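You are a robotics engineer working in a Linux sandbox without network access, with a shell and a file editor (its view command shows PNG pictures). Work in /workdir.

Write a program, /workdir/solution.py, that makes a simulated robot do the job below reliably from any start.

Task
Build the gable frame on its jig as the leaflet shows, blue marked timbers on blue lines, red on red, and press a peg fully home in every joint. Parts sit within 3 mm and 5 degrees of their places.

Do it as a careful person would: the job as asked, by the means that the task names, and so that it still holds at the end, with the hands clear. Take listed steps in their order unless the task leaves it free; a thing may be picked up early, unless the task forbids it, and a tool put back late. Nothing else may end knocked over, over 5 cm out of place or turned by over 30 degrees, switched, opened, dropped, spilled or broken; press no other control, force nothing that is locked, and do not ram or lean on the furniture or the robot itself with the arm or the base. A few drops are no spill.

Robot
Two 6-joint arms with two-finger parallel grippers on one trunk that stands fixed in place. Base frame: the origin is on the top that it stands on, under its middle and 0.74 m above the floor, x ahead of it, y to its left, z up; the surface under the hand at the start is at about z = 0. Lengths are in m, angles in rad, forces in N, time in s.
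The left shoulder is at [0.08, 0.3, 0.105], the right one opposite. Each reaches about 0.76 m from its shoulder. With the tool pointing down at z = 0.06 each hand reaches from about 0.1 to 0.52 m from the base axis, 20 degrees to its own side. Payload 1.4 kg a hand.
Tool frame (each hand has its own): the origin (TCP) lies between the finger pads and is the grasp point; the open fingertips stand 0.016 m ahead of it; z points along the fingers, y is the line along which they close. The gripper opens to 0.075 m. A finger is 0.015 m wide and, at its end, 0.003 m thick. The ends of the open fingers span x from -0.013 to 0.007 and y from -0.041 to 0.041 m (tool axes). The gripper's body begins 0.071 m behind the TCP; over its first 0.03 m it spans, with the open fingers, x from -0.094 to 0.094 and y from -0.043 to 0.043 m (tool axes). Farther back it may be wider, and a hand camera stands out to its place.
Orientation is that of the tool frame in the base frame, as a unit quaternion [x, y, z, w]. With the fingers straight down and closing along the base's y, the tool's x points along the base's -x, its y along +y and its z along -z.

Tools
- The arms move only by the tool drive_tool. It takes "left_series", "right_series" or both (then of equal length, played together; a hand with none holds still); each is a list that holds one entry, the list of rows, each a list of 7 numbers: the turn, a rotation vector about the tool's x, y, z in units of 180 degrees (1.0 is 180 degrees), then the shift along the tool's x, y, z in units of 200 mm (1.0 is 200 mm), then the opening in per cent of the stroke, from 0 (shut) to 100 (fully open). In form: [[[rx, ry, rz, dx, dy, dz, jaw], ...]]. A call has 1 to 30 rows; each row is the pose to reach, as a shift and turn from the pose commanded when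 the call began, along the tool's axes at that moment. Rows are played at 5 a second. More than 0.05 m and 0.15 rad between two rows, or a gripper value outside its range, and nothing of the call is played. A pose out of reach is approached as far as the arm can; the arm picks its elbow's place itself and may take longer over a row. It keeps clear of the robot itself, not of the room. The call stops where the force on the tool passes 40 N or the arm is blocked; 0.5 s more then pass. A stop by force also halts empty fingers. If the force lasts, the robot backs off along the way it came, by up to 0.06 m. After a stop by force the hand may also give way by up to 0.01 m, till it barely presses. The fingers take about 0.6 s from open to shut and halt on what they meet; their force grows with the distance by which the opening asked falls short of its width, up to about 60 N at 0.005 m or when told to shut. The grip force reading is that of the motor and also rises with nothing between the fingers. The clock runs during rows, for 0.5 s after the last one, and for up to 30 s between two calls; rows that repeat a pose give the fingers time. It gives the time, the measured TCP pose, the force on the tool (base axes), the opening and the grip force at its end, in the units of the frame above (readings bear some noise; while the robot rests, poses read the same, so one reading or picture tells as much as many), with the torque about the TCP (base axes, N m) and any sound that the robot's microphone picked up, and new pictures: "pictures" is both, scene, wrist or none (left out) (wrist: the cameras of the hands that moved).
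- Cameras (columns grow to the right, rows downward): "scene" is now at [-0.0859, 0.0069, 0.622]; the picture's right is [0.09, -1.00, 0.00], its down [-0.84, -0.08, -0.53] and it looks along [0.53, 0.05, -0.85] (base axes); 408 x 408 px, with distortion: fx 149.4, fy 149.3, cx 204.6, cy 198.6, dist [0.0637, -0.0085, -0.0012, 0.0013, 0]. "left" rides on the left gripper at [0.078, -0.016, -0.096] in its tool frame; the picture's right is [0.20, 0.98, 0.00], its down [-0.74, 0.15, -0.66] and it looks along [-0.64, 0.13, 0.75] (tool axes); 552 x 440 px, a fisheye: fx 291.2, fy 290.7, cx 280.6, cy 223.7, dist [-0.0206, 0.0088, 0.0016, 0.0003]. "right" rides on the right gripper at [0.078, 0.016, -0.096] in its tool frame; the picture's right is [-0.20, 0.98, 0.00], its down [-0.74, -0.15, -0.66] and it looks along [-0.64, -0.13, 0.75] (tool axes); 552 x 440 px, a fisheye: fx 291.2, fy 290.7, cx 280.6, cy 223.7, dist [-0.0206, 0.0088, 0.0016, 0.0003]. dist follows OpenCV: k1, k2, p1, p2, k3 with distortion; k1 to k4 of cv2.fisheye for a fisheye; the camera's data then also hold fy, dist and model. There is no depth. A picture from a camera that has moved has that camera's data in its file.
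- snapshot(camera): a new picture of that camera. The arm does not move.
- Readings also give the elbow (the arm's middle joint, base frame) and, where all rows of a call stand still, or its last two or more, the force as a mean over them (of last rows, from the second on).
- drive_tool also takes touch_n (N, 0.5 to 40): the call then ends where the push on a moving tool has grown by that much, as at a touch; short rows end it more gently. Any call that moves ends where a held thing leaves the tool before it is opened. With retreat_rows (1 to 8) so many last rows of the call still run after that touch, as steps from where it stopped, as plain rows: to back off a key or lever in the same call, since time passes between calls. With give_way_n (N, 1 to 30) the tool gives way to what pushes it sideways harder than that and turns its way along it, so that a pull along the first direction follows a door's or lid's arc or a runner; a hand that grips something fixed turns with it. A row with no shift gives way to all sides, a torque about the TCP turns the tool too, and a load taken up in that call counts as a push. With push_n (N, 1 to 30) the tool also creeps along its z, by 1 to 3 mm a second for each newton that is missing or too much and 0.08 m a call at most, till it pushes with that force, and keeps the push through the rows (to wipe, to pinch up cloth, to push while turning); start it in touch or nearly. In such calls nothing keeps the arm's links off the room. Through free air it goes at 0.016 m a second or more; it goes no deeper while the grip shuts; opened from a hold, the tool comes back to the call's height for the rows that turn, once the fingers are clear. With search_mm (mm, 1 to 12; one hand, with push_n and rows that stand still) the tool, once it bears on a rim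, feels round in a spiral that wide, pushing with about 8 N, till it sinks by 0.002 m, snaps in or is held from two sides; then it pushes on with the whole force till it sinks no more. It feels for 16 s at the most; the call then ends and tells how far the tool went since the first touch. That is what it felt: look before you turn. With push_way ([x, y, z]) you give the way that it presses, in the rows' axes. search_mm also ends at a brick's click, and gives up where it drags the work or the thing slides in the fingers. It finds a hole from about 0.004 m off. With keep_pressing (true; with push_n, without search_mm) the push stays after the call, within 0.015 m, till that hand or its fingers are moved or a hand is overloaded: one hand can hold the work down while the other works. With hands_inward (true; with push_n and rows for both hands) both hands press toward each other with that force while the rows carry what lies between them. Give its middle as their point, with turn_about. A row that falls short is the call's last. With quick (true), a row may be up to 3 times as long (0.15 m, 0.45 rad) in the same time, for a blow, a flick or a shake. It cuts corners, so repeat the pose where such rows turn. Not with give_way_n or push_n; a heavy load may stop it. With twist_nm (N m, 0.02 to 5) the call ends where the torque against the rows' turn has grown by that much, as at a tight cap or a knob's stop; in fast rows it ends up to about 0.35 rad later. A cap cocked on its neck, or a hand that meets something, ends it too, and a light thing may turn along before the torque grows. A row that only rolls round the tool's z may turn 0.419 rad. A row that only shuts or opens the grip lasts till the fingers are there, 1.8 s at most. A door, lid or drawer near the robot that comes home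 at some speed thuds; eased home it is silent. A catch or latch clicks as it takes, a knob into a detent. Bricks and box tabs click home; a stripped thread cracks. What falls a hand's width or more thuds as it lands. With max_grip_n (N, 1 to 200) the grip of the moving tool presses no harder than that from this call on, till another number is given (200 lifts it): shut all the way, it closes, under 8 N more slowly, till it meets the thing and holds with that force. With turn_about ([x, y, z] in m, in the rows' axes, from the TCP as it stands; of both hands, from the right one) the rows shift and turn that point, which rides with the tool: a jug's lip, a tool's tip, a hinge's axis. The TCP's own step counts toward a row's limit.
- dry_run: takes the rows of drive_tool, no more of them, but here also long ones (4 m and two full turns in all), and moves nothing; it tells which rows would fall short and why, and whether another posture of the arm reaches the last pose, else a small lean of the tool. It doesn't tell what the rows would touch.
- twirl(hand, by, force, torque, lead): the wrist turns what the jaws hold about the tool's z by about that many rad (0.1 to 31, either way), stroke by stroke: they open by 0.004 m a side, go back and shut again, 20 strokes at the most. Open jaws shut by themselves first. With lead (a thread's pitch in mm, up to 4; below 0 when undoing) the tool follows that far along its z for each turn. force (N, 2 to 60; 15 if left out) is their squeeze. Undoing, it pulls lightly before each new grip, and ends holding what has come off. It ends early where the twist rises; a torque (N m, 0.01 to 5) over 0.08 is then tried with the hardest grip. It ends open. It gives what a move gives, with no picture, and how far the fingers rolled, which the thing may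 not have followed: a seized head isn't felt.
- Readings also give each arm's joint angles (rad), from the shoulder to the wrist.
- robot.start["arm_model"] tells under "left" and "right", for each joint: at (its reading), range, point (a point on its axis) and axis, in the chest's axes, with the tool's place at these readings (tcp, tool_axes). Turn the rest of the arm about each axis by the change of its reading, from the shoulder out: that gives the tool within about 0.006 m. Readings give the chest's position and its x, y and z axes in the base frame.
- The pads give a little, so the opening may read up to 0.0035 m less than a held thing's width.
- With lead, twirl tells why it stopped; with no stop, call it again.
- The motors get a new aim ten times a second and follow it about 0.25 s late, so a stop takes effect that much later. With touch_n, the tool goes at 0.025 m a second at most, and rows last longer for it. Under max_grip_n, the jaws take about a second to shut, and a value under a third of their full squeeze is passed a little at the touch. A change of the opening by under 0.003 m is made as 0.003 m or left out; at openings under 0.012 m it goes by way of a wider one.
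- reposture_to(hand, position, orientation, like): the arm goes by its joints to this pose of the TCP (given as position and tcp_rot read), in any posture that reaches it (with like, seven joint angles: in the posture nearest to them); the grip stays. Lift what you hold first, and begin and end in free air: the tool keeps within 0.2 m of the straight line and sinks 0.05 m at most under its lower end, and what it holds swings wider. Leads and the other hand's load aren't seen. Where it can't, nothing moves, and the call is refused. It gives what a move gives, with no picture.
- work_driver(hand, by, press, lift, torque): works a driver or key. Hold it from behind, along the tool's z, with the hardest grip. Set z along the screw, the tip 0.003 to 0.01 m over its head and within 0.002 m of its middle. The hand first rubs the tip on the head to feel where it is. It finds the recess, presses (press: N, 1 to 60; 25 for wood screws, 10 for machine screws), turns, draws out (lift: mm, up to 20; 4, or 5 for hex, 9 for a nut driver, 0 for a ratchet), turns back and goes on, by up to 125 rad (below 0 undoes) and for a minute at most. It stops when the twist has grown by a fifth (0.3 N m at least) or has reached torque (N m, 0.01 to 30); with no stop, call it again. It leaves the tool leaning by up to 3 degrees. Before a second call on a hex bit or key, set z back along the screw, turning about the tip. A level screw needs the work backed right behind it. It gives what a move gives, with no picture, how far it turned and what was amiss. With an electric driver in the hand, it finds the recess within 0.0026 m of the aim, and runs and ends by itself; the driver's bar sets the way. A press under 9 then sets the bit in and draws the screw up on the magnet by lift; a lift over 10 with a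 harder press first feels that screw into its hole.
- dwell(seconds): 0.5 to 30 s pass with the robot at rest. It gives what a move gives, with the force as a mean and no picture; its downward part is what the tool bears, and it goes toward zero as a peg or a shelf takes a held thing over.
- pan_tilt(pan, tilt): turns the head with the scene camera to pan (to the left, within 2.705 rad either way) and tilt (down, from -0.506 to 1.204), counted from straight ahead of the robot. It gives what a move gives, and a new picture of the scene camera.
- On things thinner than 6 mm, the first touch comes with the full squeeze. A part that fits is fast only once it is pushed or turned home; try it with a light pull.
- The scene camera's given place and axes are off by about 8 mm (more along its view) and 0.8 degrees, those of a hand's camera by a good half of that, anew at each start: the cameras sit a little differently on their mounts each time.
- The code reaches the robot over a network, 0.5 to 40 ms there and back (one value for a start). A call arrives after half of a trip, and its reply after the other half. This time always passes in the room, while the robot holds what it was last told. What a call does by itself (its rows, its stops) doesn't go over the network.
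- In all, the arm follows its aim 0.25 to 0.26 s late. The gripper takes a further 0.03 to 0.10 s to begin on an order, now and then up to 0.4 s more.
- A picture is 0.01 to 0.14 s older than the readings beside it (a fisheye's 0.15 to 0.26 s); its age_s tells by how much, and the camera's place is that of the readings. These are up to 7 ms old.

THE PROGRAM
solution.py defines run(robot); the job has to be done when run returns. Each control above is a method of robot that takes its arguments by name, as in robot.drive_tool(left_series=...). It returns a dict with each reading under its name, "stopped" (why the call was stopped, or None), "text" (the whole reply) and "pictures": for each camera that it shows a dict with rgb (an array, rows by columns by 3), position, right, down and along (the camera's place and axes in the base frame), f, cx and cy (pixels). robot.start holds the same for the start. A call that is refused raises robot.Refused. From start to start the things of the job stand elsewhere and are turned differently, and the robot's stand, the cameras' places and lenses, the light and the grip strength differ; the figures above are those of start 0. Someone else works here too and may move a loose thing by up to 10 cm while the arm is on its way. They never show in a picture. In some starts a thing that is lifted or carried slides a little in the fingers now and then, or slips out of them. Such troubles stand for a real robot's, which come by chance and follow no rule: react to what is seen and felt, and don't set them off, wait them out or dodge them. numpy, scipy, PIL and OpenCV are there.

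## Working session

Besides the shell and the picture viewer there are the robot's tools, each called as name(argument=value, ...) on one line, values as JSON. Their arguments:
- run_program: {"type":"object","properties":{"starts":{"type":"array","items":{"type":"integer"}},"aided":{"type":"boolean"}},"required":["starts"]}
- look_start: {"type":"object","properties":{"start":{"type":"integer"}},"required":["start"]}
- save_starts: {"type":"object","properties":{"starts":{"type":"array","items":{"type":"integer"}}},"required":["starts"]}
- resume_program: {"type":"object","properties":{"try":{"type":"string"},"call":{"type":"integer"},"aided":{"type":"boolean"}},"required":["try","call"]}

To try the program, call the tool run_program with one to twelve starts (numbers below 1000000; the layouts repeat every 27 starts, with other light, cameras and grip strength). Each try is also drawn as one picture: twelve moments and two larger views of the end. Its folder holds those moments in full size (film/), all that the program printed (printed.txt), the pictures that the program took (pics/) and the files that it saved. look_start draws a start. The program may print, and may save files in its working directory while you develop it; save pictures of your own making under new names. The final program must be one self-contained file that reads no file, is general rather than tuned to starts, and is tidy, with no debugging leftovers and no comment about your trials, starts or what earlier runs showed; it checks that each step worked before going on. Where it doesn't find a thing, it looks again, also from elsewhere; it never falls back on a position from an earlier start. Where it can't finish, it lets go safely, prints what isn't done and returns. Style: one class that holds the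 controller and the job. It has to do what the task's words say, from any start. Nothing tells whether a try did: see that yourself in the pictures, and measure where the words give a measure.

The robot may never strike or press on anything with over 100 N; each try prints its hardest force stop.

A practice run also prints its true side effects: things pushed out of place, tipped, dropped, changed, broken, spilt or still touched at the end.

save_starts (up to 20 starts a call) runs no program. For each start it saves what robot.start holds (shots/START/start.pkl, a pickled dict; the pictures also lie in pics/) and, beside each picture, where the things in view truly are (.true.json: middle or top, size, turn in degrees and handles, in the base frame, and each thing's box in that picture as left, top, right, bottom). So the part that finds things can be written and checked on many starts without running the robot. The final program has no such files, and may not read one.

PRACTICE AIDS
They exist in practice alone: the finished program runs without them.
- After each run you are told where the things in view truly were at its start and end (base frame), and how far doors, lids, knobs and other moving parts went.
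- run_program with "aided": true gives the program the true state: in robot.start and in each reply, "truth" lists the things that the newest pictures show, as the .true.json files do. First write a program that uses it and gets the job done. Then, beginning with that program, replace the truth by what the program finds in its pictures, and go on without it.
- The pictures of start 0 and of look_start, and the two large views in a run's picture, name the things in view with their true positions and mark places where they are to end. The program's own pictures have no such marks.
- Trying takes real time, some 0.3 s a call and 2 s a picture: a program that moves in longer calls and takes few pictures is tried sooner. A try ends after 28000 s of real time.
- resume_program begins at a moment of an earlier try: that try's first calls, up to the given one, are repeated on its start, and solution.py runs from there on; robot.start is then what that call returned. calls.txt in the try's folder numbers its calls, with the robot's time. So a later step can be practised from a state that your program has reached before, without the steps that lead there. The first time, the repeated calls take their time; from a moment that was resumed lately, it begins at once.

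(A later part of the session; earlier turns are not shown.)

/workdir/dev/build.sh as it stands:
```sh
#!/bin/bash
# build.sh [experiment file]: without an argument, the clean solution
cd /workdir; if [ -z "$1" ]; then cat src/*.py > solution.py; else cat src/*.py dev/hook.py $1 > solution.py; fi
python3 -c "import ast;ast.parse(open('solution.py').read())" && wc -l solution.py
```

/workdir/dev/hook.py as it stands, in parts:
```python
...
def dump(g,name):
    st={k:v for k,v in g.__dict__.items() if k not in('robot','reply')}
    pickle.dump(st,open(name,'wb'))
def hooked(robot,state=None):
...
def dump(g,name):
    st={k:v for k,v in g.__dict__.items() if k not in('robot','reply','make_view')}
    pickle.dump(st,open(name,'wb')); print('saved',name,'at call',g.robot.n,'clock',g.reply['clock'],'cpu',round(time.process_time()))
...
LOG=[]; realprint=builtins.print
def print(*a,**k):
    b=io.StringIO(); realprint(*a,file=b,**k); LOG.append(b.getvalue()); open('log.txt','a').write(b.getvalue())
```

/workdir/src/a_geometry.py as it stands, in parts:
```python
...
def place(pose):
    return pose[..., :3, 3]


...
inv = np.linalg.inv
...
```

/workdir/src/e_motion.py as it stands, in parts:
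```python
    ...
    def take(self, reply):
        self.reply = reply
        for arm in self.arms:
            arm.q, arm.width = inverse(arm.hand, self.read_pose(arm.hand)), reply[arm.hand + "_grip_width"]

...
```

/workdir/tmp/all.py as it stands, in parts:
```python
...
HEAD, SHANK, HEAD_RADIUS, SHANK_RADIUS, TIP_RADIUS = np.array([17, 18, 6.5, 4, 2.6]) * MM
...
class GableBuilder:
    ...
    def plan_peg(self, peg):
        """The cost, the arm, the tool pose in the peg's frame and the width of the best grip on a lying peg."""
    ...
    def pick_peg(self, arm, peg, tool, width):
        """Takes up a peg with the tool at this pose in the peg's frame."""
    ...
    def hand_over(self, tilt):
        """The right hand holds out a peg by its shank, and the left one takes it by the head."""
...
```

```bash
cd /workdir; cat src/f_survey.py src/g_grasp.py
```

```text
    # ---- finding things

    def table_spots(self, arm):
        """A grid over the arm's side of the table."""
        spots = grid(np.arange(0.0, 0.72, 0.02), np.arange(-0.52, 0.68, 0.02), [0.01]).T
        across = (spots[:, 1] - self.jig[1, 3] - 0.15 * (arm is self.left)) * SIDE[arm.hand]
        return spots[(across > 0) & (self.room(spots[:, None]) > 0.005) & (norm(spots - arm_base(arm.hand)) < 0.68)]

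    def survey(self, arm, spots, most=12):
        """Yields views of these spots on the table, from as few places as will do, and new ones each time."""
        self.park(self.other(arm))
        arm.opening = STROKE
        azimuth, radius, roll = grid(np.arange(-2.0, 2.01, 0.25), np.arange(0.18, 0.6, 0.06), (0, -0.8, 0.8, -1.6, 1.6))
        places = arm_base(arm.hand) + np.c_[radius * np.cos(azimuth), radius * np.sin(azimuth), 0 * radius + 0.025]
        places[:, :2] += self.rng.uniform(-0.03, 0.03, 2)
        tools = upright(arm.hand, places[:, None], np.arange(0, 0.8, 0.15), roll[:, None])
        able = self.reachable(arm, tools, self.hull(arm), 0.08)
        able &= ((places[:, 1] * SIDE[arm.hand] > -0.1) & (np.abs(places[:, 1]) < 0.62) & (places[:, 0] > 0.03))[:, None]
        tools = tools[np.arange(len(tools)), able.argmax(1)][able.any(1)]
        blind = SimpleNamespace(picture=arm.lens, pose=self.mount(arm))
        blind.free = cv2.erode(self.free_pixels(blind, np.eye(4), STROKE), np.ones((15, 15), np.uint8))
        eyes = place(tools @ blind.pose)[:, None]
        covers = visible(blind, apply(inv(tools), spots)) & (steepness(eyes, spots) > 0.72)
        for _ in range(most):
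            gain = covers.sum(1)
            if gain.max() <= 0.004 * len(spots):
                return
            best = (gain / (1 + 0.08 * norm(self.joints(arm, tools) - arm.want))).argmax()
            yield self.travel(arm, tools[best], look=True)
            covers = covers & ~covers[best]

    def ground(self, points):
        """Height of the jig or the table under these points."""
        return BOARD_TOP * (outside(BOARD, (points[..., :2] - self.jig[:2, 3]) @ self.jig[:2, :2]) < 0)

    def detect(self, thing, views):
        """Updates the pose of a timber or the block from these views; tells whether they show it."""
        for view in views:
            view.keys = view.keys or find_keys(view)
        poses = [] if thing.pose is None else [thing.pose[None]]
        for ground in (0, BOARD_TOP):
            guesses = guess_poses(views, thing, ground)
            poses.append(guesses[self.ground(place(guesses)) == ground])
        poses, fits = np.concatenate(poses), []
        taken = self.relief([other for other in (*self.timbers.values(), self.block) if other is not thing])
        poses = poses[(height(taken, apply(poses, thing.holes * (1, 1, 0))) > poses[:, 2, 3:] - 2 * MM).mean(1) < 0.5]
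        scores = np.array([outline_score(view, thing, poses) for view in views])
        for i in np.argsort(-np.sort(scores, 0)[-2:].sum(0))[:10]:
            for j in np.argsort(-scores[:, i])[:2]:
                if scores[j, i] > 0:
                    fit = fit_thing(views[j], thing, poses[i], spread([0.004, 0.004, 0.03], [4 * MM, 4 * MM, MM]), radii=(5, 3, 2.5))
                    if fit.share > 0.78 and fit.count > 0.25 * len(thing.edges) and well_marked(views[j], thing, fit.pose):
                        fits.append(fit)
        if fits:
            thing.pose = max(fits, key=lambda fit: fit.evidence).pose
        return bool(fits)

    @staticmethod
    def best_views(views, spot, most):
        """The views that show a spot most steeply."""
        patch = spot + 3 * rim(0, 4)[:, :3]
        merits = [visible(view, patch).mean() * steepness(place(view.pose), spot) for view in views]
        return [views[i] for i in np.argsort(merits)[::-1][:most] if merits[i] > 0.5]

    def detect_pegs(self, views, near=None):
        """The loose pegs that these views show, the clearest first; all of them, or those near a spot."""
        found, relief = [], self.relief([*self.timbers.values(), self.block])
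        for hole in () if self.block.pose is None else apply(self.block.pose, self.block.holes):
            poses = shift(*(hole + np.outer(np.arange(0, 10, 2), [0, 0, MM])).T) @ DOWN
            scores = [peg_score(view, poses, PEG_OUTLINE[:, 2] <= 0) for view in self.best_views(views, hole, 3)]
            if scores and np.mean(scores, 0).max() > 0.5:
                found.append((1.0, poses[np.mean(scores, 0).argmax()]))
        spots = np.vstack([peg_spots(view) for view in views])
        spots = spots[(self.room(spots[:, None]) > -0.012) & (spots[:, 0] > -0.04) & (np.abs(spots[:, 1] - 0.07) < 0.62)]
        spots = spots if near is None else spots[norm(spots - near) < 0.08]
        for spot in spots[~np.triu(norm(spots[:, None] - spots) < 8 * MM, 1).any(0)]:
            chosen = self.best_views(views, spot, 4)
            if chosen:
                found.append(search_peg(chosen, spot, relief, self.rng))
        pegs = []
        for score, pose in sorted(found, key=lambda item: -item[0]):
            if score > 0.55 and not any(overlap(pose, peg.pose) for peg in pegs + self.seated_pegs()):
                pegs.append(new_peg(pose, score))
        return pegs

    def seated_pegs(self):
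        return [peg for peg in self.pegs if peg.seated]

    def take_stock(self):
        """Looks over both sides of the table for the timbers, the block and the pegs."""
        sides = [list(self.survey(arm, self.table_spots(arm))) for arm in (self.right, self.left)]
        for thing in sorted((*self.timbers.values(), self.block), key=lambda thing: -np.ptp(thing.outline[:, 0])):
            if not thing.seated:
                self.detect(thing, sides[0] + sides[1])
        self.pegs = self.seated_pegs()
        self.add_pegs(self.detect_pegs(sides[0]) + self.detect_pegs(sides[1]))

    def add_pegs(self, pegs):
        """Notes the clearest of these pegs that are new, as long as any are missing."""
        for new in sorted(pegs, key=lambda peg: -peg.score):
            if len(self.pegs) < len(JOINTS) and not any(overlap(new.pose, peg.pose) for peg in self.pegs):
                self.pegs.append(new)

    def find(self, timber):
        """Looks for a timber round the place where it was last seen, and then everywhere."""
        last = place(self.jig) if timber.last_seen is None else timber.last_seen
        arms = sorted(self.arms, key=lambda arm: norm(arm_base(arm.hand) - last))
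        nearby = last * (1, 1, 0) + grid(np.arange(-0.16, 0.17, 0.02), np.arange(-0.16, 0.17, 0.02), [0.01]).T
        for arm, spots, most in [(arms[0], nearby, 5)] + [(arm, self.table_spots(arm), 12) for arm in arms]:
            views = []
            for view in self.survey(arm, spots, most):
                views.append(view)
                if self.detect(timber, views):
                    return
        raise Trouble(f"the {timber.name} is not to be seen")

    def lose(self, thing, near):
        """Notes that a thing is no longer where it was thought to be."""
        thing.pose, thing.last_seen = None, near
        self.pegs = [peg for peg in self.pegs if peg is not thing]

    @staticmethod
    def shows(view, thing, pose):
        """Whether a good part of a flat thing at this pose would be in plain view."""
        points = apply(pose, thing.edges[:, :3])
        return (visible(view, points) & (steepness(place(view.pose), points) > 0.6)).mean() > 0.4

    def review(self, view):
        """Brings the loose things near the fingers up to date, since someone may have moved them."""
        spot = place(self.view_tool(view)) * (1, 1, 0)
        loose = [thing for thing in (*self.timbers.values(), self.block) if not thing.seated]
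        for thing in loose:
            if thing.pose is not None and self.shows(view, thing, thing.pose):
                fit = fit_thing(view, thing, thing.pose, spread([0.004, 0.004, 0.03], [3 * MM, 3 * MM, MM]))
                if fit.share < 0.5:
                    self.lose(thing, place(thing.pose))
        for thing in loose:
            if thing.pose is None and thing.last_seen is not None and norm(thing.last_seen - spot) < 0.25:
                self.detect(thing, [view])

    # ---- seeing the frame

    def frame_edges(self, view):
        """The edges that each seated timber shows beside the others."""
        seated = [timber for timber in self.timbers.values() if timber.seated]
        parts = {}
        for timber in seated:
            edges = exposed(view, timber, timber.pose)
            tops = apply(timber.pose, timber.holes[timber.holes[:, 2] == 0])
            beside = [outside(other.outline, apply(inv(other.pose), edges[:, :3])) > 2 * MM
                      for other in seated if other is not timber]
            parts[timber.name] = edges[np.all(beside, 0) | (norm(edges[:, None, :3] - tops) < 5 * MM).any(1)]
        return parts

    def localise(self, view):
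        """Corrects a view's pose by the jig's lines and the seated timbers, then their poses by the view."""
        covers = [solid for peg in self.seated_pegs() for solid in solids(peg, peg.pose)[:1]]
        if view.arm.held is not None:
            covers += solids(view.arm.held, self.view_tool(view) @ view.arm.grip)
        free, lines, parts = hide(view, view.free, covers, 5), moved(self.jig, self.lines), self.frame_edges(view)
        bare = hide(view, free, [solids(t, t.pose)[0] for t in self.timbers.values() if t.pose is not None], 2)
        edges = np.vstack([lines[sample(bare, project(view, lines[:, :3])) > 0], *parts.values()])
        fit = fit_edges(view, edges, free, place(view.pose), 2 * view.cov + spread([0.002] * 3, [0.5 * MM] * 3))
        if fit.count < 25 or fit.share < 0.5:
            raise Trouble("the jig is not where it was")
        view.pose = inv(fit.motion) @ view.pose
        for name, edges in parts.items():
            timber = self.timbers[name]
            edges = edges[steepness(place(view.pose), edges[:, :3]) > 0.6]
            fit = fit_edges(view, edges, free, place(timber.pose), spread([1e-4, 1e-4, 0.006], [0.7 * MM, 0.7 * MM, 1e-5]), (6, 3, 2.5))
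            if fit.count > 15:
                timber.pose = fit.motion @ timber.pose
        return view

    # ---- choosing grips

    def widened(self, but):
        """The relief of all other things, widened by one millimetre after another."""
        reliefs = [self.relief(self.things(but))]
        for step in range(7):
            reliefs.append(cv2.dilate(reliefs[-1], cv2.getStructuringElement(1 - step % 2, (3, 3))))
        return reliefs

    def costs(self, arm, tools, openings, reliefs):
        """How awkward each tool pose is, for the joints and for the room round the fingers; endless if it cannot be."""
        free = np.minimum(slack(self.joints(arm, tools)), slack(self.joints(arm, shift(z=APPROACH) @ tools)))
        able, costs = free > 0.03, np.full(free.shape, np.inf)
        points = apply(tools[able], np.vstack([finger_points(openings), place(arm.mount) + (0.02, 0, 0.01)]))
        column, row = np.moveaxis(cell(points), -1, 0)
        margin = sum((relief[row, column] * MM < points[..., 2] + MM).all(-1) for relief in reliefs) - 1.0
        margin = np.minimum(margin, (self.room(points) + 8 * MM) / MM)
        costs[able] = np.where(margin > 0, 16 / np.maximum(margin, 1)**2 + 0.15 / free[able], np.inf)
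        costs[able] += (np.maximum(0.045 - body_gap(points), 0) / 0.01)**2
        for failed in self.failed_grips:
            costs += 6 * (norm(tools[..., :3, 3] - place(failed)) < 0.02) * (norm(tools[..., :3, :3] - failed[:3, :3]).max(-1) < 0.35)
        return costs

    def free_spots(self, thing, reliefs, lying=np.eye(4)):
        """Poses within reach of both arms at which the thing would lie on level ground, clear of all else."""
        x, y, turn = grid(np.arange(-0.24, 0.16, 0.03), np.arange(-0.43, 0.35, 0.035), np.arange(0, 2 * np.pi, np.pi / 8))
        poses, body = self.jig @ shift(x, y) @ spin(Z, turn), np.vstack(solids(thing, lying))
        poses = level(poses, self.ground(place(poses)) - body[:, 2].min())
        points = apply(poses, body)
        clear = height(reliefs[-1], points).max(-1) < points[..., 2].min(-1) + MM
        borne = height(reliefs[0], points).min(-1) > points[..., 2].min(-1) - MM
        return poses[clear & borne & (self.room(points) > 0.015)] @ lying

    # ---- gripping and letting go

    def reach_for(self, arm, tool, up=(0, 0, 1)):
        """Takes the open hand to a view from over a grip, which counts as failed until something is taken up with it."""
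        self.park(self.other(arm))
        self.failed_grips.append(tool)
        arm.opening = 0.06
        return self.travel(arm, shift(*np.multiply(up, APPROACH)) @ tool, look=True)

    def take_up(self, arm, thing, grip, width, **options):
        """Closes the fingers on a thing and lifts it."""
        self.shut(arm, thing, grip, width)
        self.failed_grips.pop()
        return self.move(arm, shift(z=APPROACH) @ self.tool(arm, arm.want), pace=0.01, **options)

    def shut(self, arm, thing, grip, width):
        """Closes the fingers on a thing and checks that they hold something of its width."""
        self.set_opening(arm, 0)
        if not max(width - 5 * MM, 4 * MM) < arm.width < max(width, 2 * HEAD_RADIUS) + 3 * MM:
            self.let_go(arm, arm.width + 12 * MM)
            self.lose(thing, place(self.tool(arm)))
            raise Trouble(f"the fingers missed the {thing.name}")
        arm.held, arm.grip = thing, grip
        self.lose(thing, place(self.tool(arm)))

    def let_go(self, arm, opening, **options):
        """Opens the fingers and lifts them straight off."""
        self.ease(arm)
        self.set_opening(arm, opening)
        arm.held = None
        return self.move(arm, shift(z=APPROACH) @ self.tool(arm, arm.want), pace=0.01, **options)

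    def measure_grip(self, view, doubt):
        """Measures how the held thing sits in the fingers; doubt is how far it may have slid (m)."""
        arm, tool, fits = view.arm, self.view_tool(view), []
        if arm.width < 3 * MM:
            raise Trouble(f"the {arm.held.name} slipped out")
        cov = spread([0.006, 12 * doubt, 0.006], [doubt, 0.7 * MM, doubt], tool)
        starts = shift(*np.insert(grid((0, -7, 7, -14, 14), (0, 5, -5)) * MM, 1, 0, 0)) @ spin(Y, [[0], [-0.12], [0.12]])
        for start in starts.reshape(-1, 4, 4):
            fits.append(fit_thing(view, arm.held, tool @ start @ arm.grip, cov, place(tool)))
            if fits[0].share > 0.76:
                break
        fit = max(fits, key=lambda fit: fit.evidence)
        if fit.share < 0.5:
            raise Trouble(f"the {arm.held.name} is not to be seen in the fingers")
        arm.grip = inv(tool) @ fit.pose
        return view

    def lay_down(self, arm, pose):
        """Lays the held thing down at a pose."""
        thing = arm.held
        self.park(self.other(arm))
        view = self.travel(arm, shift(z=APPROACH) @ pose @ inv(arm.grip), look=True)
        with contextlib.suppress(Trouble):
            self.measure_grip(view, 2 * MM)
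        self.steer(arm, view, shift(z=-MM) @ pose @ inv(arm.grip), pace=0.008)
        self.let_go(arm, arm.width + 12 * MM)
        thing.pose = pose
        if thing.name == "peg":
            self.pegs.append(thing)

    def set_aside(self, arm):
        """Lays the held thing down at the nearest free spot that its grip allows."""
        thing, reliefs = arm.held, self.widened(arm.held)
        leans = spin(Y, np.pi / 2 + np.array([0, 0.5, 1.0])) if thing.name == "peg" else [np.eye(4)]
        for lying in leans:
            poses = self.free_spots(thing, reliefs, lying)
            costs = self.costs(arm, poses @ inv(arm.grip), [arm.width + 12 * MM], reliefs)
            if costs.min(initial=np.inf) < np.inf:
                return self.lay_down(arm, poses[(costs + 10 * norm(place(poses) - place(self.tool(arm)))).argmin()])
        self.move(arm, shift(z=TRAVEL_FLOOR - apply(self.tool(arm), self.hull(arm))[:, 2].min() - 0.018) @ self.tool(arm))
        self.let_go(arm, arm.width + 12 * MM)

    def recover(self):
        """Brings both hands back to being empty and clear of the table."""
        for arm in self.arms:
            self.set_opening(arm, arm.opening)
            if arm.held is not None and arm.width < 3 * MM:
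                self.lose(arm.held, place(self.tool(arm)))
                arm.held = None
            lacking = TRAVEL_FLOOR - apply(self.tool(arm), self.hull(arm))[:, 2].min()
            if lacking > 0:
                self.rise(arm, lacking)
        for arm in self.arms:
            if arm.held is not None:
                self.set_aside(arm)

    def persist(self, step, *arguments, tries=8):
        """Does a step of the job, and again after clearing up what went wrong."""
        for attempt in range(tries):
            try:
                if attempt:
                    self.recover()
                return step(*arguments)
            except (Trouble, self.robot.Refused) as trouble:
                print('TROUBLE', trouble, self.robot.n); dump(self, f'trouble{self.robot.n}.pkl')
                reason = trouble
        raise Trouble(reason)
```

```bash
cd /workdir; cat src/h_timbers.py src/i_pegs.py; cat dev/hook.py dev/lib.py dev/x3.py dev/x5.py; cat tmp/t24.py
```

```text
    # ---- timbers

    @staticmethod
    def timber_grips(timber):
        """Tool poses in a timber's frame, by direction and tilt and then by place along it, and what speaks against each."""
        reach = min(timber.length / 2 - 0.015, 0.066)
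        turn, tilt, along = grid((0, np.pi), np.linspace(-0.6, 0.6, 9), np.linspace(-reach, reach, 19))
        deepest = 9 if "brace" in timber.name else 15  # a brace leaves little room for the inner finger
        tools = (shift(along, 0, -np.minimum(15 - 7 * np.abs(np.sin(tilt)), deepest) * MM) @ spin(Z, turn) @ DOWN @ spin(Y, -tilt)
                 @ shift(MM, 0, -FINGERTIP))
        ahead = apply(inv(tools), timber.holes)[..., 0]
        notched = np.maximum(0.028 - np.abs(timber.holes[:, 0] - along[:, None]).min(1), 0)
        costs = (along / 0.045)**2 + (tilt / 0.5)**2 + 2 * (tilt > 0.5) + (notched / 0.01)**2 + 0.5 * (np.abs(ahead - 0.045).min(1) > 0.03)
        return tools.reshape(18, -1, 4, 4), costs.reshape(18, -1)

    def seat_pose(self, timber):
        """Where a timber belongs: in line with the tie beam, and with its holes over those of the seated timbers."""
        tie = self.timbers["tie beam"]
        pose = tie.pose @ inv(tie.seat) @ timber.seat if tie.seated else self.jig @ timber.seat
        mates = [(hole, self.timbers[name]) for hole, name in zip(timber.holes, timber.mates) if self.timbers[name].seated]
        if mates:
            own = np.array([hole for hole, _ in mates])
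            goals = np.array([apply(mate.pose, mate.holes)[mate.mates.index(timber.name)] for _, mate in mates])
            if len(mates) > 1:
                span = (goals[1] - goals[0]) * np.sign(own[1, 0] - own[0, 0])
                pose = spin(Z, np.arctan2(span[1], span[0]))
            pose = shift(*(goals - apply(pose, own)).mean(0)) @ pose
        return level(pose, BOARD_TOP + HEIGHT)

    def plan_timber(self, timber):
        """The arm and the tool pose to pick a timber with, and where to lay it down if that grip does not suit its seat."""
        reliefs, (tools, costs) = self.widened(timber), self.timber_grips(timber)
        openings, leans = (2 * HALF, TIMBER_OPENING), np.array([0, -0.12, 0.12, -0.25, 0.25])
        leaned = (shift(z=np.abs(leans) * 0.012 - HEIGHT / 2) @ spin(X, leans) @ shift(z=HEIGHT / 2))[:, None, None] @ tools
        picks, seats, plans = {}, {}, []
        for arm in self.arms:
            picks[arm.hand] = (self.costs(arm, timber.pose @ leaned, openings, reliefs) + costs
                               + 50 * leans[:, None, None]**2)
            seats[arm.hand] = self.costs(arm, self.seat_pose(timber) @ tools, [2 * HALF], reliefs)
            total = picks[arm.hand] + seats[arm.hand]
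            plans.append((total.min(), arm, leaned.reshape(-1, 4, 4)[total.argmin()], None))
        if min(plan[0] for plan in plans) > 8:
            stops, rows = self.free_spots(timber, reliefs), np.arange(len(tools))
            onward = np.full(len(stops), np.inf)
            for arm in self.arms:
                best = (seats[arm.hand] + costs).argmin(1)
                total = self.costs(arm, stops[:, None] @ tools[rows, best], openings, reliefs)
                onward = np.minimum(onward, (total + (seats[arm.hand] + costs)[rows, best]).min(1))
            order = np.argsort(onward)[:150]
            for arm in self.arms:
                lean, best = np.divmod(picks[arm.hand].swapaxes(0, 1).reshape(len(rows), -1).argmin(1), tools.shape[1])
                total = self.costs(arm, stops[order, None] @ tools[rows, best], openings, reliefs)
                total += onward[order, None] + picks[arm.hand][lean, rows, best] + 3
                stop, row = np.unravel_index(total.argmin(), total.shape)
                plans.append((total.min(), arm, leaned[lean[row], row, best[row]], stops[order[stop]]))
        cost, *plan = min(plans, key=lambda plan: plan[0])
        if np.isinf(cost):
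            raise Trouble(f"no grip suits the {timber.name}")
        return plan

    def pick_timber(self, arm, timber, tool):
        """Takes up a timber with the tool at this pose in the timber's frame."""
        planned, up = timber.pose, unit(np.cross(tool[:3, 1], np.cross([0, 0, 1], tool[:3, 1])))
        view = self.reach_for(arm, planned @ tool, planned[:3, :3] @ up)
        self.review(view)
        arm.opening = TIMBER_OPENING
        for lift in (0.022, 0):
            if timber.pose is not None:
                fit = fit_thing(view, timber, timber.pose, spread([0.004, 0.004, 0.02], [2 * MM, 2 * MM, MM]))
                timber.pose = fit.pose
                if fit.share < 0.55:
                    self.lose(timber, place(planned))
            if timber.pose is None or norm(apply(timber.pose, timber.holes) - apply(planned, timber.holes)).max() > 6 * MM:
                raise Trouble(f"the {timber.name} has moved")
            view = self.steer(arm, view, timber.pose @ shift(*up * lift) @ tool, pace=0.008, look=lift > 0)
        grip = inv(tool) @ motion([np.arctan(tool[2, 1] / tool[1, 1]), 0, 0, 0, 0, 0], [0, 0, -HEIGHT / 2])
        self.take_up(arm, timber, shift(y=-(grip @ [0, 0, -HEIGHT / 2, 1])[1]) @ grip, 2 * HALF)

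    def seat_error(self, view, doubt=MM):
        """Adds to the view how far the held timber's holes are from their seat, sideways and in height."""
        timber = view.arm.held
        self.localise(self.measure_grip(view, doubt))
        miss = apply(self.view_tool(view) @ view.arm.grip, timber.holes) - apply(self.seat_pose(timber), timber.holes)
        view.off, view.high = norm(miss[:, :2]).max(), miss[:, 2].max()
        print('    ', self.robot.n, ((miss @ self.seat_pose(timber)[:3, :3])[[0, -1]] * 1e3).round(1).tolist())
        return view

    def hover(self, view, lift, tolerance, tries=1, **options):
        """Steers the held timber to a height over its seat, and again while it is too far off."""
        arm = view.arm
        for _ in range(tries):
            goal = shift(z=lift) @ self.seat_pose(arm.held) @ inv(arm.grip)
            view = self.seat_error(self.steer(arm, view, goal, pace=0.005, look=True, **options))
            if view.off < tolerance:
                break
        return view

    def seat_timber(self, arm):
        """Steers the held timber over its seat, works it into the notches and trues it up."""
        timber = arm.held
        view = self.travel(arm, shift(z=APPROACH) @ self.seat_pose(timber) @ inv(arm.grip), look=True)
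        self.seat_error(view, 3 * MM)
        if np.isinf(self.costs(arm, self.seat_pose(timber) @ inv(arm.grip)[None], [2 * HALF], self.widened(timber))[0]):
            raise Trouble(f"the {timber.name} has slid in the fingers")
        joints = timber.holes[[self.timbers[name].seated for name in timber.mates]]
        joints = joints if len(joints) else timber.holes
        axes = self.seat_pose(timber)[:3, :3]
        rocking = axes @ np.diag([0.06, min(0.04, 4 * MM / (np.ptp(timber.holes[:, 0]) + MM)), 0]) @ axes.T
        for attempt in range(10):
            point = apply(arm.grip, joints).mean(0)
            if view.high > 0.013:
                view = self.hover(view, 0.025, 2 * MM, 3)
            if view.high > 0.006:
                view = self.hover(self.hover(view, 0.014, 1.4 * MM, 3), 0, 0, push=(point, 1))
            if MM < view.high < 0.006:
                view = self.hover(view, 0, 0, push=(point, 3 + attempt))
            if 2 * MM < view.high < 0.013:
                print('    wiggle')
                view = self.seat_error(self.wiggle(arm, point, rocking, 2.5 + 0.5 * min(attempt, 4), 4, look=True))
            if view.high < 2 * MM:
                break
        else:
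            raise Trouble(f"the {timber.name} does not go into its seat")
        if view.off > 0.7 * MM:
            self.ease(arm)
            view = self.hover(view, 1.5 * MM, 0.7 * MM, 6)
        if view.high > 3 * MM:
            view = self.hover(view, 0, 0)
        pose = self.view_tool(view) @ arm.grip
        view = self.let_go(arm, SEAT_OPENING, look=True)
        timber.pose, timber.seated = level(pose, BOARD_TOP + HEIGHT), True
        self.localise(view)
        print('  seated', {k: round(float(norm(v[:2])) * 1e3, 1) for k, v in self.offsets().items()})

    def offsets(self):
        """For each joint of two seated timbers, the step from the lower hole to the upper one."""
        def hole(name, mate):
            timber = self.timbers[name]
            return apply(timber.pose, timber.holes)[timber.mates.index(mate)]

        return {i: hole(upper, lower) - hole(lower, upper) for i, (lower, upper, _) in enumerate(JOINTS)
                if self.timbers[lower].seated and self.timbers[upper].seated}

    def fit_timber(self, timber):
        """Brings one timber from wherever it lies into its seat."""
        while not timber.seated:
            if timber.pose is None:
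                self.find(timber)
            arm, tool, stop = self.plan_timber(timber)
            print(timber.name, arm.hand, stop is not None, place(tool) * 1e3, tool[:3, 2], self.robot.n)
            self.pick_timber(arm, timber, tool)
            if stop is None:
                self.seat_timber(arm)
            else:
                self.lay_down(arm, stop)

    # ---- taking up pegs

    @staticmethod
    def peg_grips(width):
        """Tool poses in a lying peg's frame for its shank, its head or its ends, and what speaks against each."""
        ends, shank = width == HEAD + SHANK, width == 2 * SHANK_RADIUS
        turn, tilt, lean, clear, other = grid((0, np.pi), np.linspace(-0.6, 0.6, 9), (0, -0.2, 0.2, -0.4, 0.4),
                                              (0.5 * MM, 3 * MM), [0] if shank else (0, -1, 1))
        tools = (spin(Y, np.pi / 2) @ spin(Z, turn + (np.pi / 2 if ends else 0.3 * other)) @ spin(X, lean)
                 @ spin(Y, tilt) @ shift(MM + 3 * MM * other * ends, 0, -FINGERTIP))
        points = apply(tools, finger_points([width + PEG_ROOM]))
        depth = HEAD_RADIUS - clear - points[..., 0].max(1)
        beside = np.where(points[..., 0] + depth[:, None] > -HEAD_RADIUS - MM, points[..., 2], 1).min(1)
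        along = 2.5 * MM - beside if shank else (SHANK * ends - HEAD) / 2
        costs = ((6 * MM - depth) / (3 * MM))**2 + other**2 + 2 * ends
        overhanging = shank & (np.cos(turn) * tilt < np.where(turn, -0.2, -0.5))  # in the other hand's way
        keep = (depth > -3 * MM) & ~overhanging
        return (shift(depth, 0, along) @ tools)[keep], costs[keep]

    def plan_peg(self, peg):
        """The cost, the arm, the tool pose in the peg's frame and the width of the best grip on a lying peg."""
        reliefs, plans = self.widened(peg), []
        for width in (2 * SHANK_RADIUS, 2 * HEAD_RADIUS, HEAD + SHANK):
            tools, costs = self.peg_grips(width)
            for arm in (self.right, self.left):
                total = self.costs(arm, peg.pose @ tools, [width, width + PEG_ROOM], reliefs) + costs
                total += 0 if arm is self.right and width == 2 * SHANK_RADIUS else 5
                plans.append((total.min(), arm, tools[total.argmin()], width))
        return min(plans, key=lambda plan: plan[0])

    def pick_peg(self, arm, peg, tool, width):
        """Takes up a peg with the tool at this pose in the peg's frame."""
        planned = peg.pose
        view = self.reach_for(arm, planned @ tool)
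        self.review(view)
        self.lose(peg, place(planned))
        self.add_pegs([new for new in self.detect_pegs([view], place(planned)) if new.score > 0.62])
        same = [new for new in self.pegs if not new.seated and norm(spine(new.pose) - spine(planned)).max() < 7 * MM]
        if not same:
            raise Trouble("a peg has moved")
        peg, arm.opening = same[0], width + PEG_ROOM
        print('   seen', peg.score, (spine(peg.pose) - spine(planned))[[0, -1]] * 1e3)
        view = self.steer(arm, view, shift(z=0.018) @ peg.pose @ tool, pace=0.008, look=True)
        fit = fit_thing(view, peg, peg.pose, spread([0.003, 0.003, 0.05], [MM, MM, 0.1 * MM]), radii=(5, 3, 2.5))
        print('   fit', fit.share, fit.count, (spine(fit.pose) - spine(peg.pose))[[0, -1]] * 1e3)
        peg.pose = fit.pose
        self.steer(arm, view, shift(z=-1.5 * MM) @ peg.pose @ tool, pace=0.005)
        return self.take_up(arm, peg, inv(tool), width, look=True)

    @staticmethod
    def head_grip(tilt):
        """A peg's pose in the tool frame when the fingers hold its head from behind, with the tip tilted toward the camera."""
        return shift(-1.5 * MM, 0, FINGERTIP) @ spin(Y, tilt) @ shift(z=4 * MM + 7 * MM * np.abs(np.sin(tilt)))

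    def hand_over(self, tilt):
        """The right hand holds out a peg by its shank, and the left one takes it by the head."""
        left, right, peg, grip = self.left, self.right, self.right.held, self.head_grip(tilt)
        across = unit(np.cross(right.grip[:3, 2], [0, 0, 1]))
        right.grip[:3, :2] = np.c_[np.cross(across, right.grip[:3, 2]), across]
        meeting = forward("right", HANDOVER) @ shift(7 * MM, 0, 10 * MM) @ spin(Y, -np.pi / 2)
        self.travel(right, meeting @ inv(right.grip))
        left.opening = 0.05
        view = self.travel(left, meeting @ spin(Z, np.pi / 2) @ inv(grip) @ shift(z=-APPROACH), look=True)
        pose, left.opening = self.tool(right) @ right.grip, 0.027
        for back in (0.02, 0):
            fit = fit_thing(view, peg, pose, spread([0.02] * 3, [2 * MM] * 3), radii=(10, 5, 3, 2.5))
            print('   meet', fit.share, fit.count, twist_between(pose, fit.pose) * 1e3)
            view = self.steer(left, view, pose @ spin(Z, np.pi / 2) @ inv(grip) @ shift(z=-back), pace=0.008, look=True)
        self.look(right)
        self.shut(left, peg, grip, 2 * HEAD_RADIUS)
        self.set_opening(right, 0.03)
        right.held = None
        self.move(left, self.tool(left, left.want) @ shift(z=-APPROACH), pace=0.012, look=True)
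        self.park(right)


# ======== DEV HOOK ========
import pickle, time, os, traceback
np.set_printoptions(precision=3,suppress=True,linewidth=200)
class Tap:
    def __init__(s,r): s.r=r; s.start=r.start; s.Refused=r.Refused; s.n=0; s.calls=[]
    def __getattr__(s,k):
        f=getattr(s.r,k)
        def call(**a):
            res=f(**a); s.n+=1
            if res.get('stopped') or 'out of reach' in res['text'] or 'short' in res['text']: print('   !',s.n,k,res.get('stopped'),[l[:200] for l in res['text'].split('\n') if 'reach' in l or 'short' in l])
            for l in res['text'].split('\n'):
                if 'sound' in l.lower() or 'microphone' in l.lower(): print('   ~',s.n,l[:150])
            return res
        return call
def dump(g,name):
    st={k:v for k,v in g.__dict__.items() if k not in('robot','reply')}
    pickle.dump(st,open(name,'wb'))
def hooked(robot,state=None):
    os.makedirs('v',exist_ok=True); cv2.setNumThreads(0)
    if state:
        s=int(os.getcwd().split('start')[1].split('_')[0]); state=state.format(s)
        g=GableBuilder(SimpleNamespace(start=pickle.load(open(f'/workdir/shots/{s}/start.pkl','rb'))))
        st=pickle.load(open('/workdir/runs/'+state,'rb'))
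        for new,old in zip(g.arms,st['arms']):
            for k,x in new.__dict__.items(): old.__dict__.setdefault(k,x)
        fresh=g.timbers
        for n,t in st['timbers'].items():
            for k,x in fresh[n].__dict__.items():
                if k not in('pose','seated','last_seen') or k not in t.__dict__: t.__dict__[k]=x
        st.pop('lines'); g.__dict__.update(st); g.robot=Tap(robot); g.reply=robot.start
    else: g=GableBuilder(Tap(robot))
    mk=g.make_view
    def make_view(arm,picture):
        v=mk(arm,picture); g.last_view=None
        d=dict(hand=arm.hand,pose=v.pose.copy(),cov=v.cov,q=arm.q,aim=arm.aim,width=arm.width,n=g.robot.n,who=[f.name for f in traceback.extract_stack()[-7:-1]],
               picture={k:x for k,x in picture.items() if k!='rgb'},png=cv2.imencode('.png',picture['rgb'])[1],held=getattr(arm.held,'name',None),grip=arm.grip,truth=g.reply.get('truth'))
        pickle.dump(d,open(f'v/{g.robot.n:04d}.pkl','wb')); return v
    g.__class__.make_view0=g.__class__.make_view
    object.__setattr__(g,'make_view',make_view)
    return g
_dump=dump
def dump(g,name):
    st={k:v for k,v in g.__dict__.items() if k not in('robot','reply','make_view')}
    pickle.dump(st,open(name,'wb')); print('saved',name,'at call',g.robot.n,'clock',g.reply['clock'],'cpu',round(time.process_time()))
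import builtins, io
LOG=[]; realprint=builtins.print
def print(*a,**k):
    b=io.StringIO(); realprint(*a,file=b,**k); LOG.append(b.getvalue()); open('log.txt','a').write(b.getvalue())
import pickle, sys, json, glob, os, time
open('/workdir/tmp/all.py','w').write(''.join(open(f).read() for f in sorted(glob.glob('/workdir/src/*.py'))));exec(compile(open('/workdir/tmp/all.py').read(),'/workdir/tmp/all.py','exec'))
np.set_printoptions(precision=3,suppress=True,linewidth=170)
def oldpics(run,tag=None):
    L=pickle.load(open(f'/workdir/runs/{run}/log.pkl','rb'));out=[];last=None
    for t,res,c in L:
        if 'clock' in res: last=res
        if res.get('pictures') and (tag is None or t==tag):
            for cam,p in res['pictures'].items(): p['cam']=cam;p['res']=last;p['cmd']=c;p['tag']=t;out.append(p)
    return out
def tile(ims,cols,out='/workdir/tmp/a.png',sc=1):
    h=max(m.shape[0] for m in ims);w=max(m.shape[1] for m in ims)
    W=np.zeros((h*((len(ims)+cols-1)//cols),w*cols,3),np.uint8)
    for i,m in enumerate(ims): W[(i//cols)*h:(i//cols)*h+m.shape[0],(i%cols)*w:(i%cols)*w+m.shape[1]]=m if m.ndim==3 else m[...,None]
    if sc!=1: W=cv2.resize(W,None,fx=sc,fy=sc,interpolation=cv2.INTER_CUBIC if sc>1 else cv2.INTER_AREA)
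    cv2.imwrite(out,W[...,::-1])
def bright(m,g=1.4): return np.clip(m.astype(float)*g,0,255).astype(np.uint8)
def overlay(view,sets,sc=2,g=1.3):
    im=cv2.resize(bright(view.picture['rgb'],g),None,fx=sc,fy=sc,interpolation=cv2.INTER_CUBIC)
    for P,col in sets:
        for u in project(view,P[:,:3]):
            if abs(u).max()<2000: cv2.circle(im,tuple(np.round(((u+.5)*sc-.5)*16).astype(int).tolist()),14,col,-1,cv2.LINE_AA,4)
    return im
def truth(s):
    seen={}
    for c in ['scene','left','right']:
        for t in json.load(open(f'/workdir/shots/{s}/pics/000_{c}.true.json'))['things']:
            seen[(t['name'],tuple(t['centre']))]=t
    return list(seen.values())
def readpose(res,h):
    T=shift(*res[h+'_position']);T[:3,:3]=Rotation.from_quat(res[h+'_tcp_rot']).as_matrix();return T
def offline(run):
    s=int(run.split('start')[1]); st=pickle.load(open(f'/workdir/shots/{s}/start.pkl','rb'))
    return GableBuilder(SimpleNamespace(start=st))
def oldview(g,p):
    h=p['cam'];arm=g.left if h=='left' else g.right
    arm.q=inverse(h,readpose(p['res'],h));T=shift(*p['cmd'][h][0]);T[:3,:3]=p['cmd'][h][1];arm.aim=inverse(h,T);arm.width=p['res'][h+'_grip_width']
    return g.make_view(arm,p)
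def tname(n): return n.replace(' marked','')
def state(run,name):
    g=GableBuilder.__new__(GableBuilder);g.__dict__.update(pickle.load(open(f'/workdir/runs/{run}/{name}','rb')))
    for n,t in g.timbers.items():
        for k,x in timber_model(n).__dict__.items():
            if k not in('pose','seated','last_seen') or k not in t.__dict__: t.__dict__[k]=x
    g.__dict__.setdefault('block',block_model());g.__dict__.setdefault('failed_grips',[]);g.__dict__.setdefault('pegs',[]);g.lines=jig_lines(list(g.timbers.values()))
    return g
def views(run,g,who=None,lo=0,hi=9999):
    out=[]
    for f in sorted(glob.glob(f'/workdir/runs/{run}/v/*.pkl')):
        if not lo<=int(f[-8:-4])<=hi: continue
        d=pickle.load(open(f,'rb'))
        if who and who not in d['who']: continue
        d['picture']['rgb']=cv2.imdecode(d.pop('png'),1);v=SimpleNamespace(**d);v.keys=None;v.arm=g.left if v.hand=='left' else g.right
        v.free=g.free_pixels(v,g.view_tool(v),v.width);v.oak=oak_map(v.picture['rgb'],np.percentile(v.arm.board_tints,60,0)) if getattr(v.arm,'board_tints',None) else None;out.append(v)
    return out
def run(robot):
    g=hooked(robot)
    try:
        for arm in g.arms: g.calibrate(arm)
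        g.take_stock(); print([t.name for t in g.things() if t.pose is None],[round(float(p.score),2) for p in g.pegs]); dump(g,'survey.pkl')
        for i,t in enumerate(g.timbers.values()):
            g.persist(g.fit_timber,t,tries=4)
            dump(g,f't{i}.pkl')
    except Trouble as e: pass
    realprint(''.join(l[:140].strip()+'\n' for l in LOG if 'TROUBLE' in l or '~' in l), [l for l in LOG if 'seated' in l][-1:])
def run(robot):
    rng=np.random.default_rng(0); out=[]; hand='right'
    r=robot.start
    T0=shift(*r['right_position']);T0[:3,:3]=Rotation.from_quat(r['right_tcp_rot']).as_matrix()
    while len(out)<420:
        az=rng.uniform(-1.3,2.3); rad=rng.uniform(.07,.2); 
        base=arm_base('right')
        if len(out)>=330: base=arm_base('left'); az=rng.uniform(-1.5,-.2); rad=rng.uniform(.1,.22)
        p=np.r_[base[:2]+rad*np.array([np.cos(az),np.sin(az)]),rng.choice([.018,.06])]
        T=upright(hand,p,rng.uniform(-.7,.5) if len(out)<330 else rng.uniform(0,.7),rng.uniform(-2,2),rng.uniform(-.4,.4))
        q=inverse(hand,T)
        if slack(q)<.03: continue
        out_=unit((p-base)*(1,1,0))
        T1=shift(*(out_*.08+(0,0,.03)))@T
        Tm=upright(hand,place(T1)*.5+place(T0)*.5,0,q[5]/2)
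        S=inv(T0)@np.array([Tm,T1,T])
        rows=np.c_[Rotation.from_matrix(S[:,:3,:3]).as_rotvec()/np.pi,place(S)/.2,np.full(3,30.)]
        try: txt=robot.dry_run(right_series=[rows.tolist()])['text']
        except robot.Refused as e: txt='REFUSED '+str(e)
        out.append((T,txt))
    pickle.dump(out,open('dry.pkl','wb'))
exec(open('/workdir/dev/lib.py').read())
ims=[]
for spec in sys.argv[1:]:
    run,name,ns=spec.split(':');g=state(run,name+'.pkl')
    for n in map(int,ns.split(',')):
      for v in views(run,g,None,n,n):
        sets=[(apply(t.pose,t.edges[:,:3]),(0,255,0)) for t in g.timbers.values() if t.pose is not None and not t.seated]
        sets+=[(silhouette(v,p.pose),(0,255,255)) for p in g.pegs]
        if v.held in g.timbers: sets.append((apply(g.view_tool(v)@v.grip,g.timbers[v.held].edges[:,:3]),(255,0,255)))
        if v.held=='peg': sets.append((silhouette(v,g.view_tool(v)@v.grip),(255,0,255)))
        im=overlay(v,sets,1);cv2.putText(im,f'{run[9:]}:{v.n}',(5,20),0,.7,(255,255,0),2);ims.append(im)
tile(ims,3)
```

```bash
cd /workdir; cat > dev/x6.py <<'E'
def run(robot):
    g=hooked(robot,'015_start{}/t7.pkl'); g.take(robot.start)
    g.pegs=sorted(g.pegs,key=lambda p:-p.score)[:11]
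    s=int(os.getcwd().split('start')[1].split('_')[0])
    plans=[(g.plan_peg(p),p) for p in g.pegs if p.pose[2,2]>-.9]
    want=1 if s in(2,7) else -1
    for (c,arm,tool,w),p in plans: print(round(c,1),arm.hand,w,np.sign(-inv(tool)[0,2]),place(p.pose)*1e3)
    plans=[pl for pl in plans if pl[0][1] is g.right and pl[0][3]==2*SHANK_RADIUS and np.sign(-inv(pl[0][2])[0,2])==want]
    (c,arm,tool,w),p=min(plans,key=lambda pl:pl[0][0])
    try:
        g.pick_peg(arm,p,tool,w); print('width',arm.width); dump(g,'picked.pkl')
        g.hand_over(0.26); print('width',g.left.width); dump(g,'handed.pkl')
    except (Trouble,robot.Refused) as e: print('TROUBLE',e)
    realprint(''.join(LOG))
E
dev/build.sh dev/x6.py; tail -1 runs/015_start2/calls.txt; tail -1 runs/015_start5/calls.txt
```

```text
1677 solution.py
156 445.5 s drive_tool
238 618.9 s drive_tool
```

resume_program(try="015_start2", call=156)

```text
start 2: the program ran to its end; ended at 487 s after 15 calls; force stops 0; side effects: frame peg is still touched; picture: runs/017_start2/film.png
truly, at the start (base frame, m): tie beam middle [0.358, 0.317, 0.01], turned 1.0 degrees; collar beam middle [0.255, 0.578, 0.01], turned 79.0 degrees; blue marked post middle [0.123, 0.514, 0.01], turned 12.0 degrees; blue marked brace middle [0.235, -0.211, 0.01], turned 0.0 degrees; blue marked rafter middle [0.275, -0.17, 0.01], turned 0.0 degrees; red marked post middle [0.406, -0.214, 0.01], turned -4.0 degrees; red marked brace middle [0.476, 0.465, 0.01], turned 18.0 degrees; red marked rafter middle [0.239, 0.4, 0.01], turned -14.0 degrees; oak peg middle [0.456, -0.154, 0.007], turned 91.0 degrees; oak peg middle [-0.004, -0.198, 0.007], turned -41.0 degrees; oak peg middle [0.502, -0.373, 0.007], turned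 -125.0 degrees; oak peg middle [0.085, -0.066, 0.007], turned 155.0 degrees; oak peg middle [0.425, -0.373, 0.007], turned 2.0 degrees; oak peg middle [0.504, -0.267, 0.007], turned -10.0 degrees; oak peg middle [0.355, -0.392, 0.007], turned 163.0 degrees; oak peg middle [0.233, -0.402, 0.007], turned -68.0 degrees
truly, at the end (base frame, m): tie beam middle [0.269, 0.081, 0.022], turned -90.0 degrees; collar beam middle [0.34, 0.081, 0.022], turned -90.0 degrees; blue marked post middle [0.206, 0.185, 0.022], turned 1.0 degrees; blue marked brace middle [0.236, 0.153, 0.022], turned -44.0 degrees; blue marked rafter middle [0.331, 0.168, 0.022], turned -45.0 degrees; red marked post middle [0.206, -0.024, 0.022], turned 0.0 degrees; red marked brace middle [0.236, 0.008, 0.022], turned 45.0 degrees; red marked rafter middle [0.331, -0.007, 0.022], turned 45.0 degrees; oak peg middle [0.456, -0.154, 0.007], turned 91.0 degrees; oak peg middle [-0.004, -0.198, 0.007], turned -41.0 degrees; oak peg middle [0.155, -0.387, 0.007], turned -5.0 degrees; oak peg middle [0.502, -0.373, 0.007], turned -125.0 degrees; oak peg middle [0.085, -0.066, 0.007], turned 155.0 degrees; oak peg middle [0.425, -0.373, 0.007], turned 2.0 degrees; oak peg middle [0.504, -0.267, 0.007], turned -10.0 degrees; oak peg middle [0.355, -0.392, 0.007], turned 163.0 degrees
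16.4 left 0.013000000000000001 -1.0 [ 81.273 -66.571   6.5  ]
1.1 right 0.008 1.0 [ 504.602 -259.505    6.5  ]
1.2 right 0.008 -1.0 [ 503.766 -366.876    6.5  ]
0.8 right 0.008 1.0 [ 426.435 -367.276    6.5  ]
8.1 left 0.013000000000000001 -1.0 [  -5.921 -199.73     6.5  ]
0.8 right 0.008 1.0 [ 344.45  -460.174    6.5  ]
3.7 right 0.008 1.0 [ 156.187 -386.161    6.5  ]
1.1 right 0.008 1.0 [ 401.044 -262.858    6.5  ]
0.7 right 0.008 -1.0 [ 356.8  -387.79    6.5 ]
0.7 right 0.008 1.0 [ 235.03  -399.785    6.5  ]
2.4 right 0.008 1.0 [ 453.178 -147.683    6.5  ]
   seen 0.9634195055280413 [[ 0.134 -0.06   0.   ]
 [ 0.509  0.104  0.   ]]
   fit 0.7857142857142857 22 [[ 0.71   0.635 -0.002]
 [ 0.078  0.362 -0.003]]
width 0.0067
saved picked.pkl at call 6 clock 464.5 cpu 5
   meet 0.32142857142857145 9 [ 2.509  2.8   -1.042  1.051 -0.597 -0.393]
   meet 0.2857142857142857 8 [ 1.945  1.665 -0.389  0.365 -0.696 -0.454]
width 0.0115
saved handed.pkl at call 15 clock 487.3 cpu 5
```

resume_program(try="015_start5", call=238)

```text
start 5: the program ran to its end; ended at 664 s after 15 calls; force stops 0; side effects: frame peg is still touched; picture: runs/018_start5/film.png
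truly, at the start (base frame, m): tie beam middle [0.366, 0.273, 0.01], turned -1.0 degrees; collar beam middle [0.296, 0.436, 0.01], turned -4.0 degrees; blue marked post middle [0.459, 0.533, 0.01], turned -26.0 degrees; blue marked brace middle [0.286, -0.284, 0.01], turned 1.0 degrees; blue marked rafter middle [0.369, -0.23, 0.01], turned -1.0 degrees; red marked post middle [0.465, -0.275, 0.01], turned 0.0 degrees; red marked brace middle [0.575, 0.394, 0.01], turned -13.0 degrees; red marked rafter middle [0.354, 0.33, 0.01], turned -4.0 degrees; oak peg middle [0.636, -0.271, 0.007], turned 82.0 degrees; oak peg middle [0.168, -0.408, 0.007], turned -118.0 degrees; oak peg middle [0.158, -0.304, 0.007], turned 76.0 degrees; oak peg middle [0.169, -0.21, 0.007], turned -67.0 degrees; oak peg middle [0.117, -0.051, 0.007], turned -73.0 degrees; oak peg middle [0.47, -0.444, 0.007], turned 47.0 degrees; oak peg middle [0.441, -0.187, 0.007], turned -168.0 degrees; oak peg middle [0.348, -0.483, 0.007], turned -123.0 degrees
truly, at the end (base frame, m): tie beam middle [0.368, 0.031, 0.022], turned -90.0 degrees; collar beam middle [0.44, 0.032, 0.022], turned -90.0 degrees; blue marked post middle [0.306, 0.135, 0.022], turned 1.0 degrees; blue marked brace middle [0.336, 0.102, 0.022], turned -45.0 degrees; blue marked rafter middle [0.431, 0.119, 0.022], turned -45.0 degrees; red marked post middle [0.307, -0.075, 0.022], turned 0.0 degrees; red marked brace middle [0.336, -0.043, 0.022], turned 46.0 degrees; red marked rafter middle [0.431, -0.057, 0.022], turned 45.0 degrees; oak peg middle [0.636, -0.271, 0.007], turned 82.0 degrees; oak peg middle [0.168, -0.408, 0.007], turned -118.0 degrees; oak peg middle [0.158, -0.304, 0.007], turned 76.0 degrees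; oak peg middle [0.169, -0.21, 0.007], turned -67.0 degrees; oak peg middle [0.117, -0.051, 0.007], turned -73.0 degrees; oak peg middle [0.47, -0.444, 0.007], turned 47.0 degrees; oak peg middle [0.441, -0.187, 0.007], turned -168.0 degrees; oak peg middle [0.348, -0.483, 0.007], turned -123.0 degrees
2.2 right 0.008 -1.0 [ 162.092 -211.127    6.5  ]
9.2 right 0.008 -1.0 [114.376 -50.132   6.5  ]
1.1 right 0.008 1.0 [ 530.085 -372.518    6.5  ]
0.8 right 0.008 1.0 [ 154.839 -411.943    6.5  ]
0.9 right 0.008 1.0 [ 457.869 -457.346    6.5  ]
12.6 right 0.008 1.0 [ 148.6   -306.311    6.5  ]
0.7 right 0.008 -1.0 [ 388.557 -478.121    6.5  ]
6.4 right 0.008 1.0 [ 628.155 -286.848    6.5  ]
0.6 right 0.008 -1.0 [ 329.738 -449.173    6.5  ]
4.3 right 0.008 -1.0 [ 435.098 -196.706    6.5  ]
0.6 right 0.008 -1.0 [ 335.022 -492.644    6.5  ]
   seen 0.9701348713466099 [[ 0.417 -0.028  0.   ]
 [ 0.366  0.399  0.   ]]
   fit 0.7619047619047619 16 [[ 0.606  1.535 -0.001]
 [ 0.701  0.762  0.003]]
width 0.0067
saved picked.pkl at call 6 clock 637.6 cpu 6
   meet 0.2857142857142857 8 [ 2.923  0.43   1.111 -1.453 -0.103  1.405]
   meet 0.14285714285714285 4 [-0.19   1.183 -1.013  1.734  0.008 -1.292]
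width 0.0115
saved handed.pkl at call 15 clock 663.9 cpu 6
```

```bash
cd /workdir; ls runs/017_start2/v runs/018_start5/v; python3 tmp/t24.py 017_start2:handed:$(ls runs/017_start2/v | sed 's/.pkl//' | paste -sd,)
```

```text
runs/017_start2/v:
0002.pkl
0003.pkl
0006.pkl
0008.pkl
0009.pkl
0010.pkl
0011.pkl
0014.pkl

runs/018_start5/v:
0002.pkl
0003.pkl
0006.pkl
0008.pkl
0009.pkl
0010.pkl
0011.pkl
0014.pkl
```

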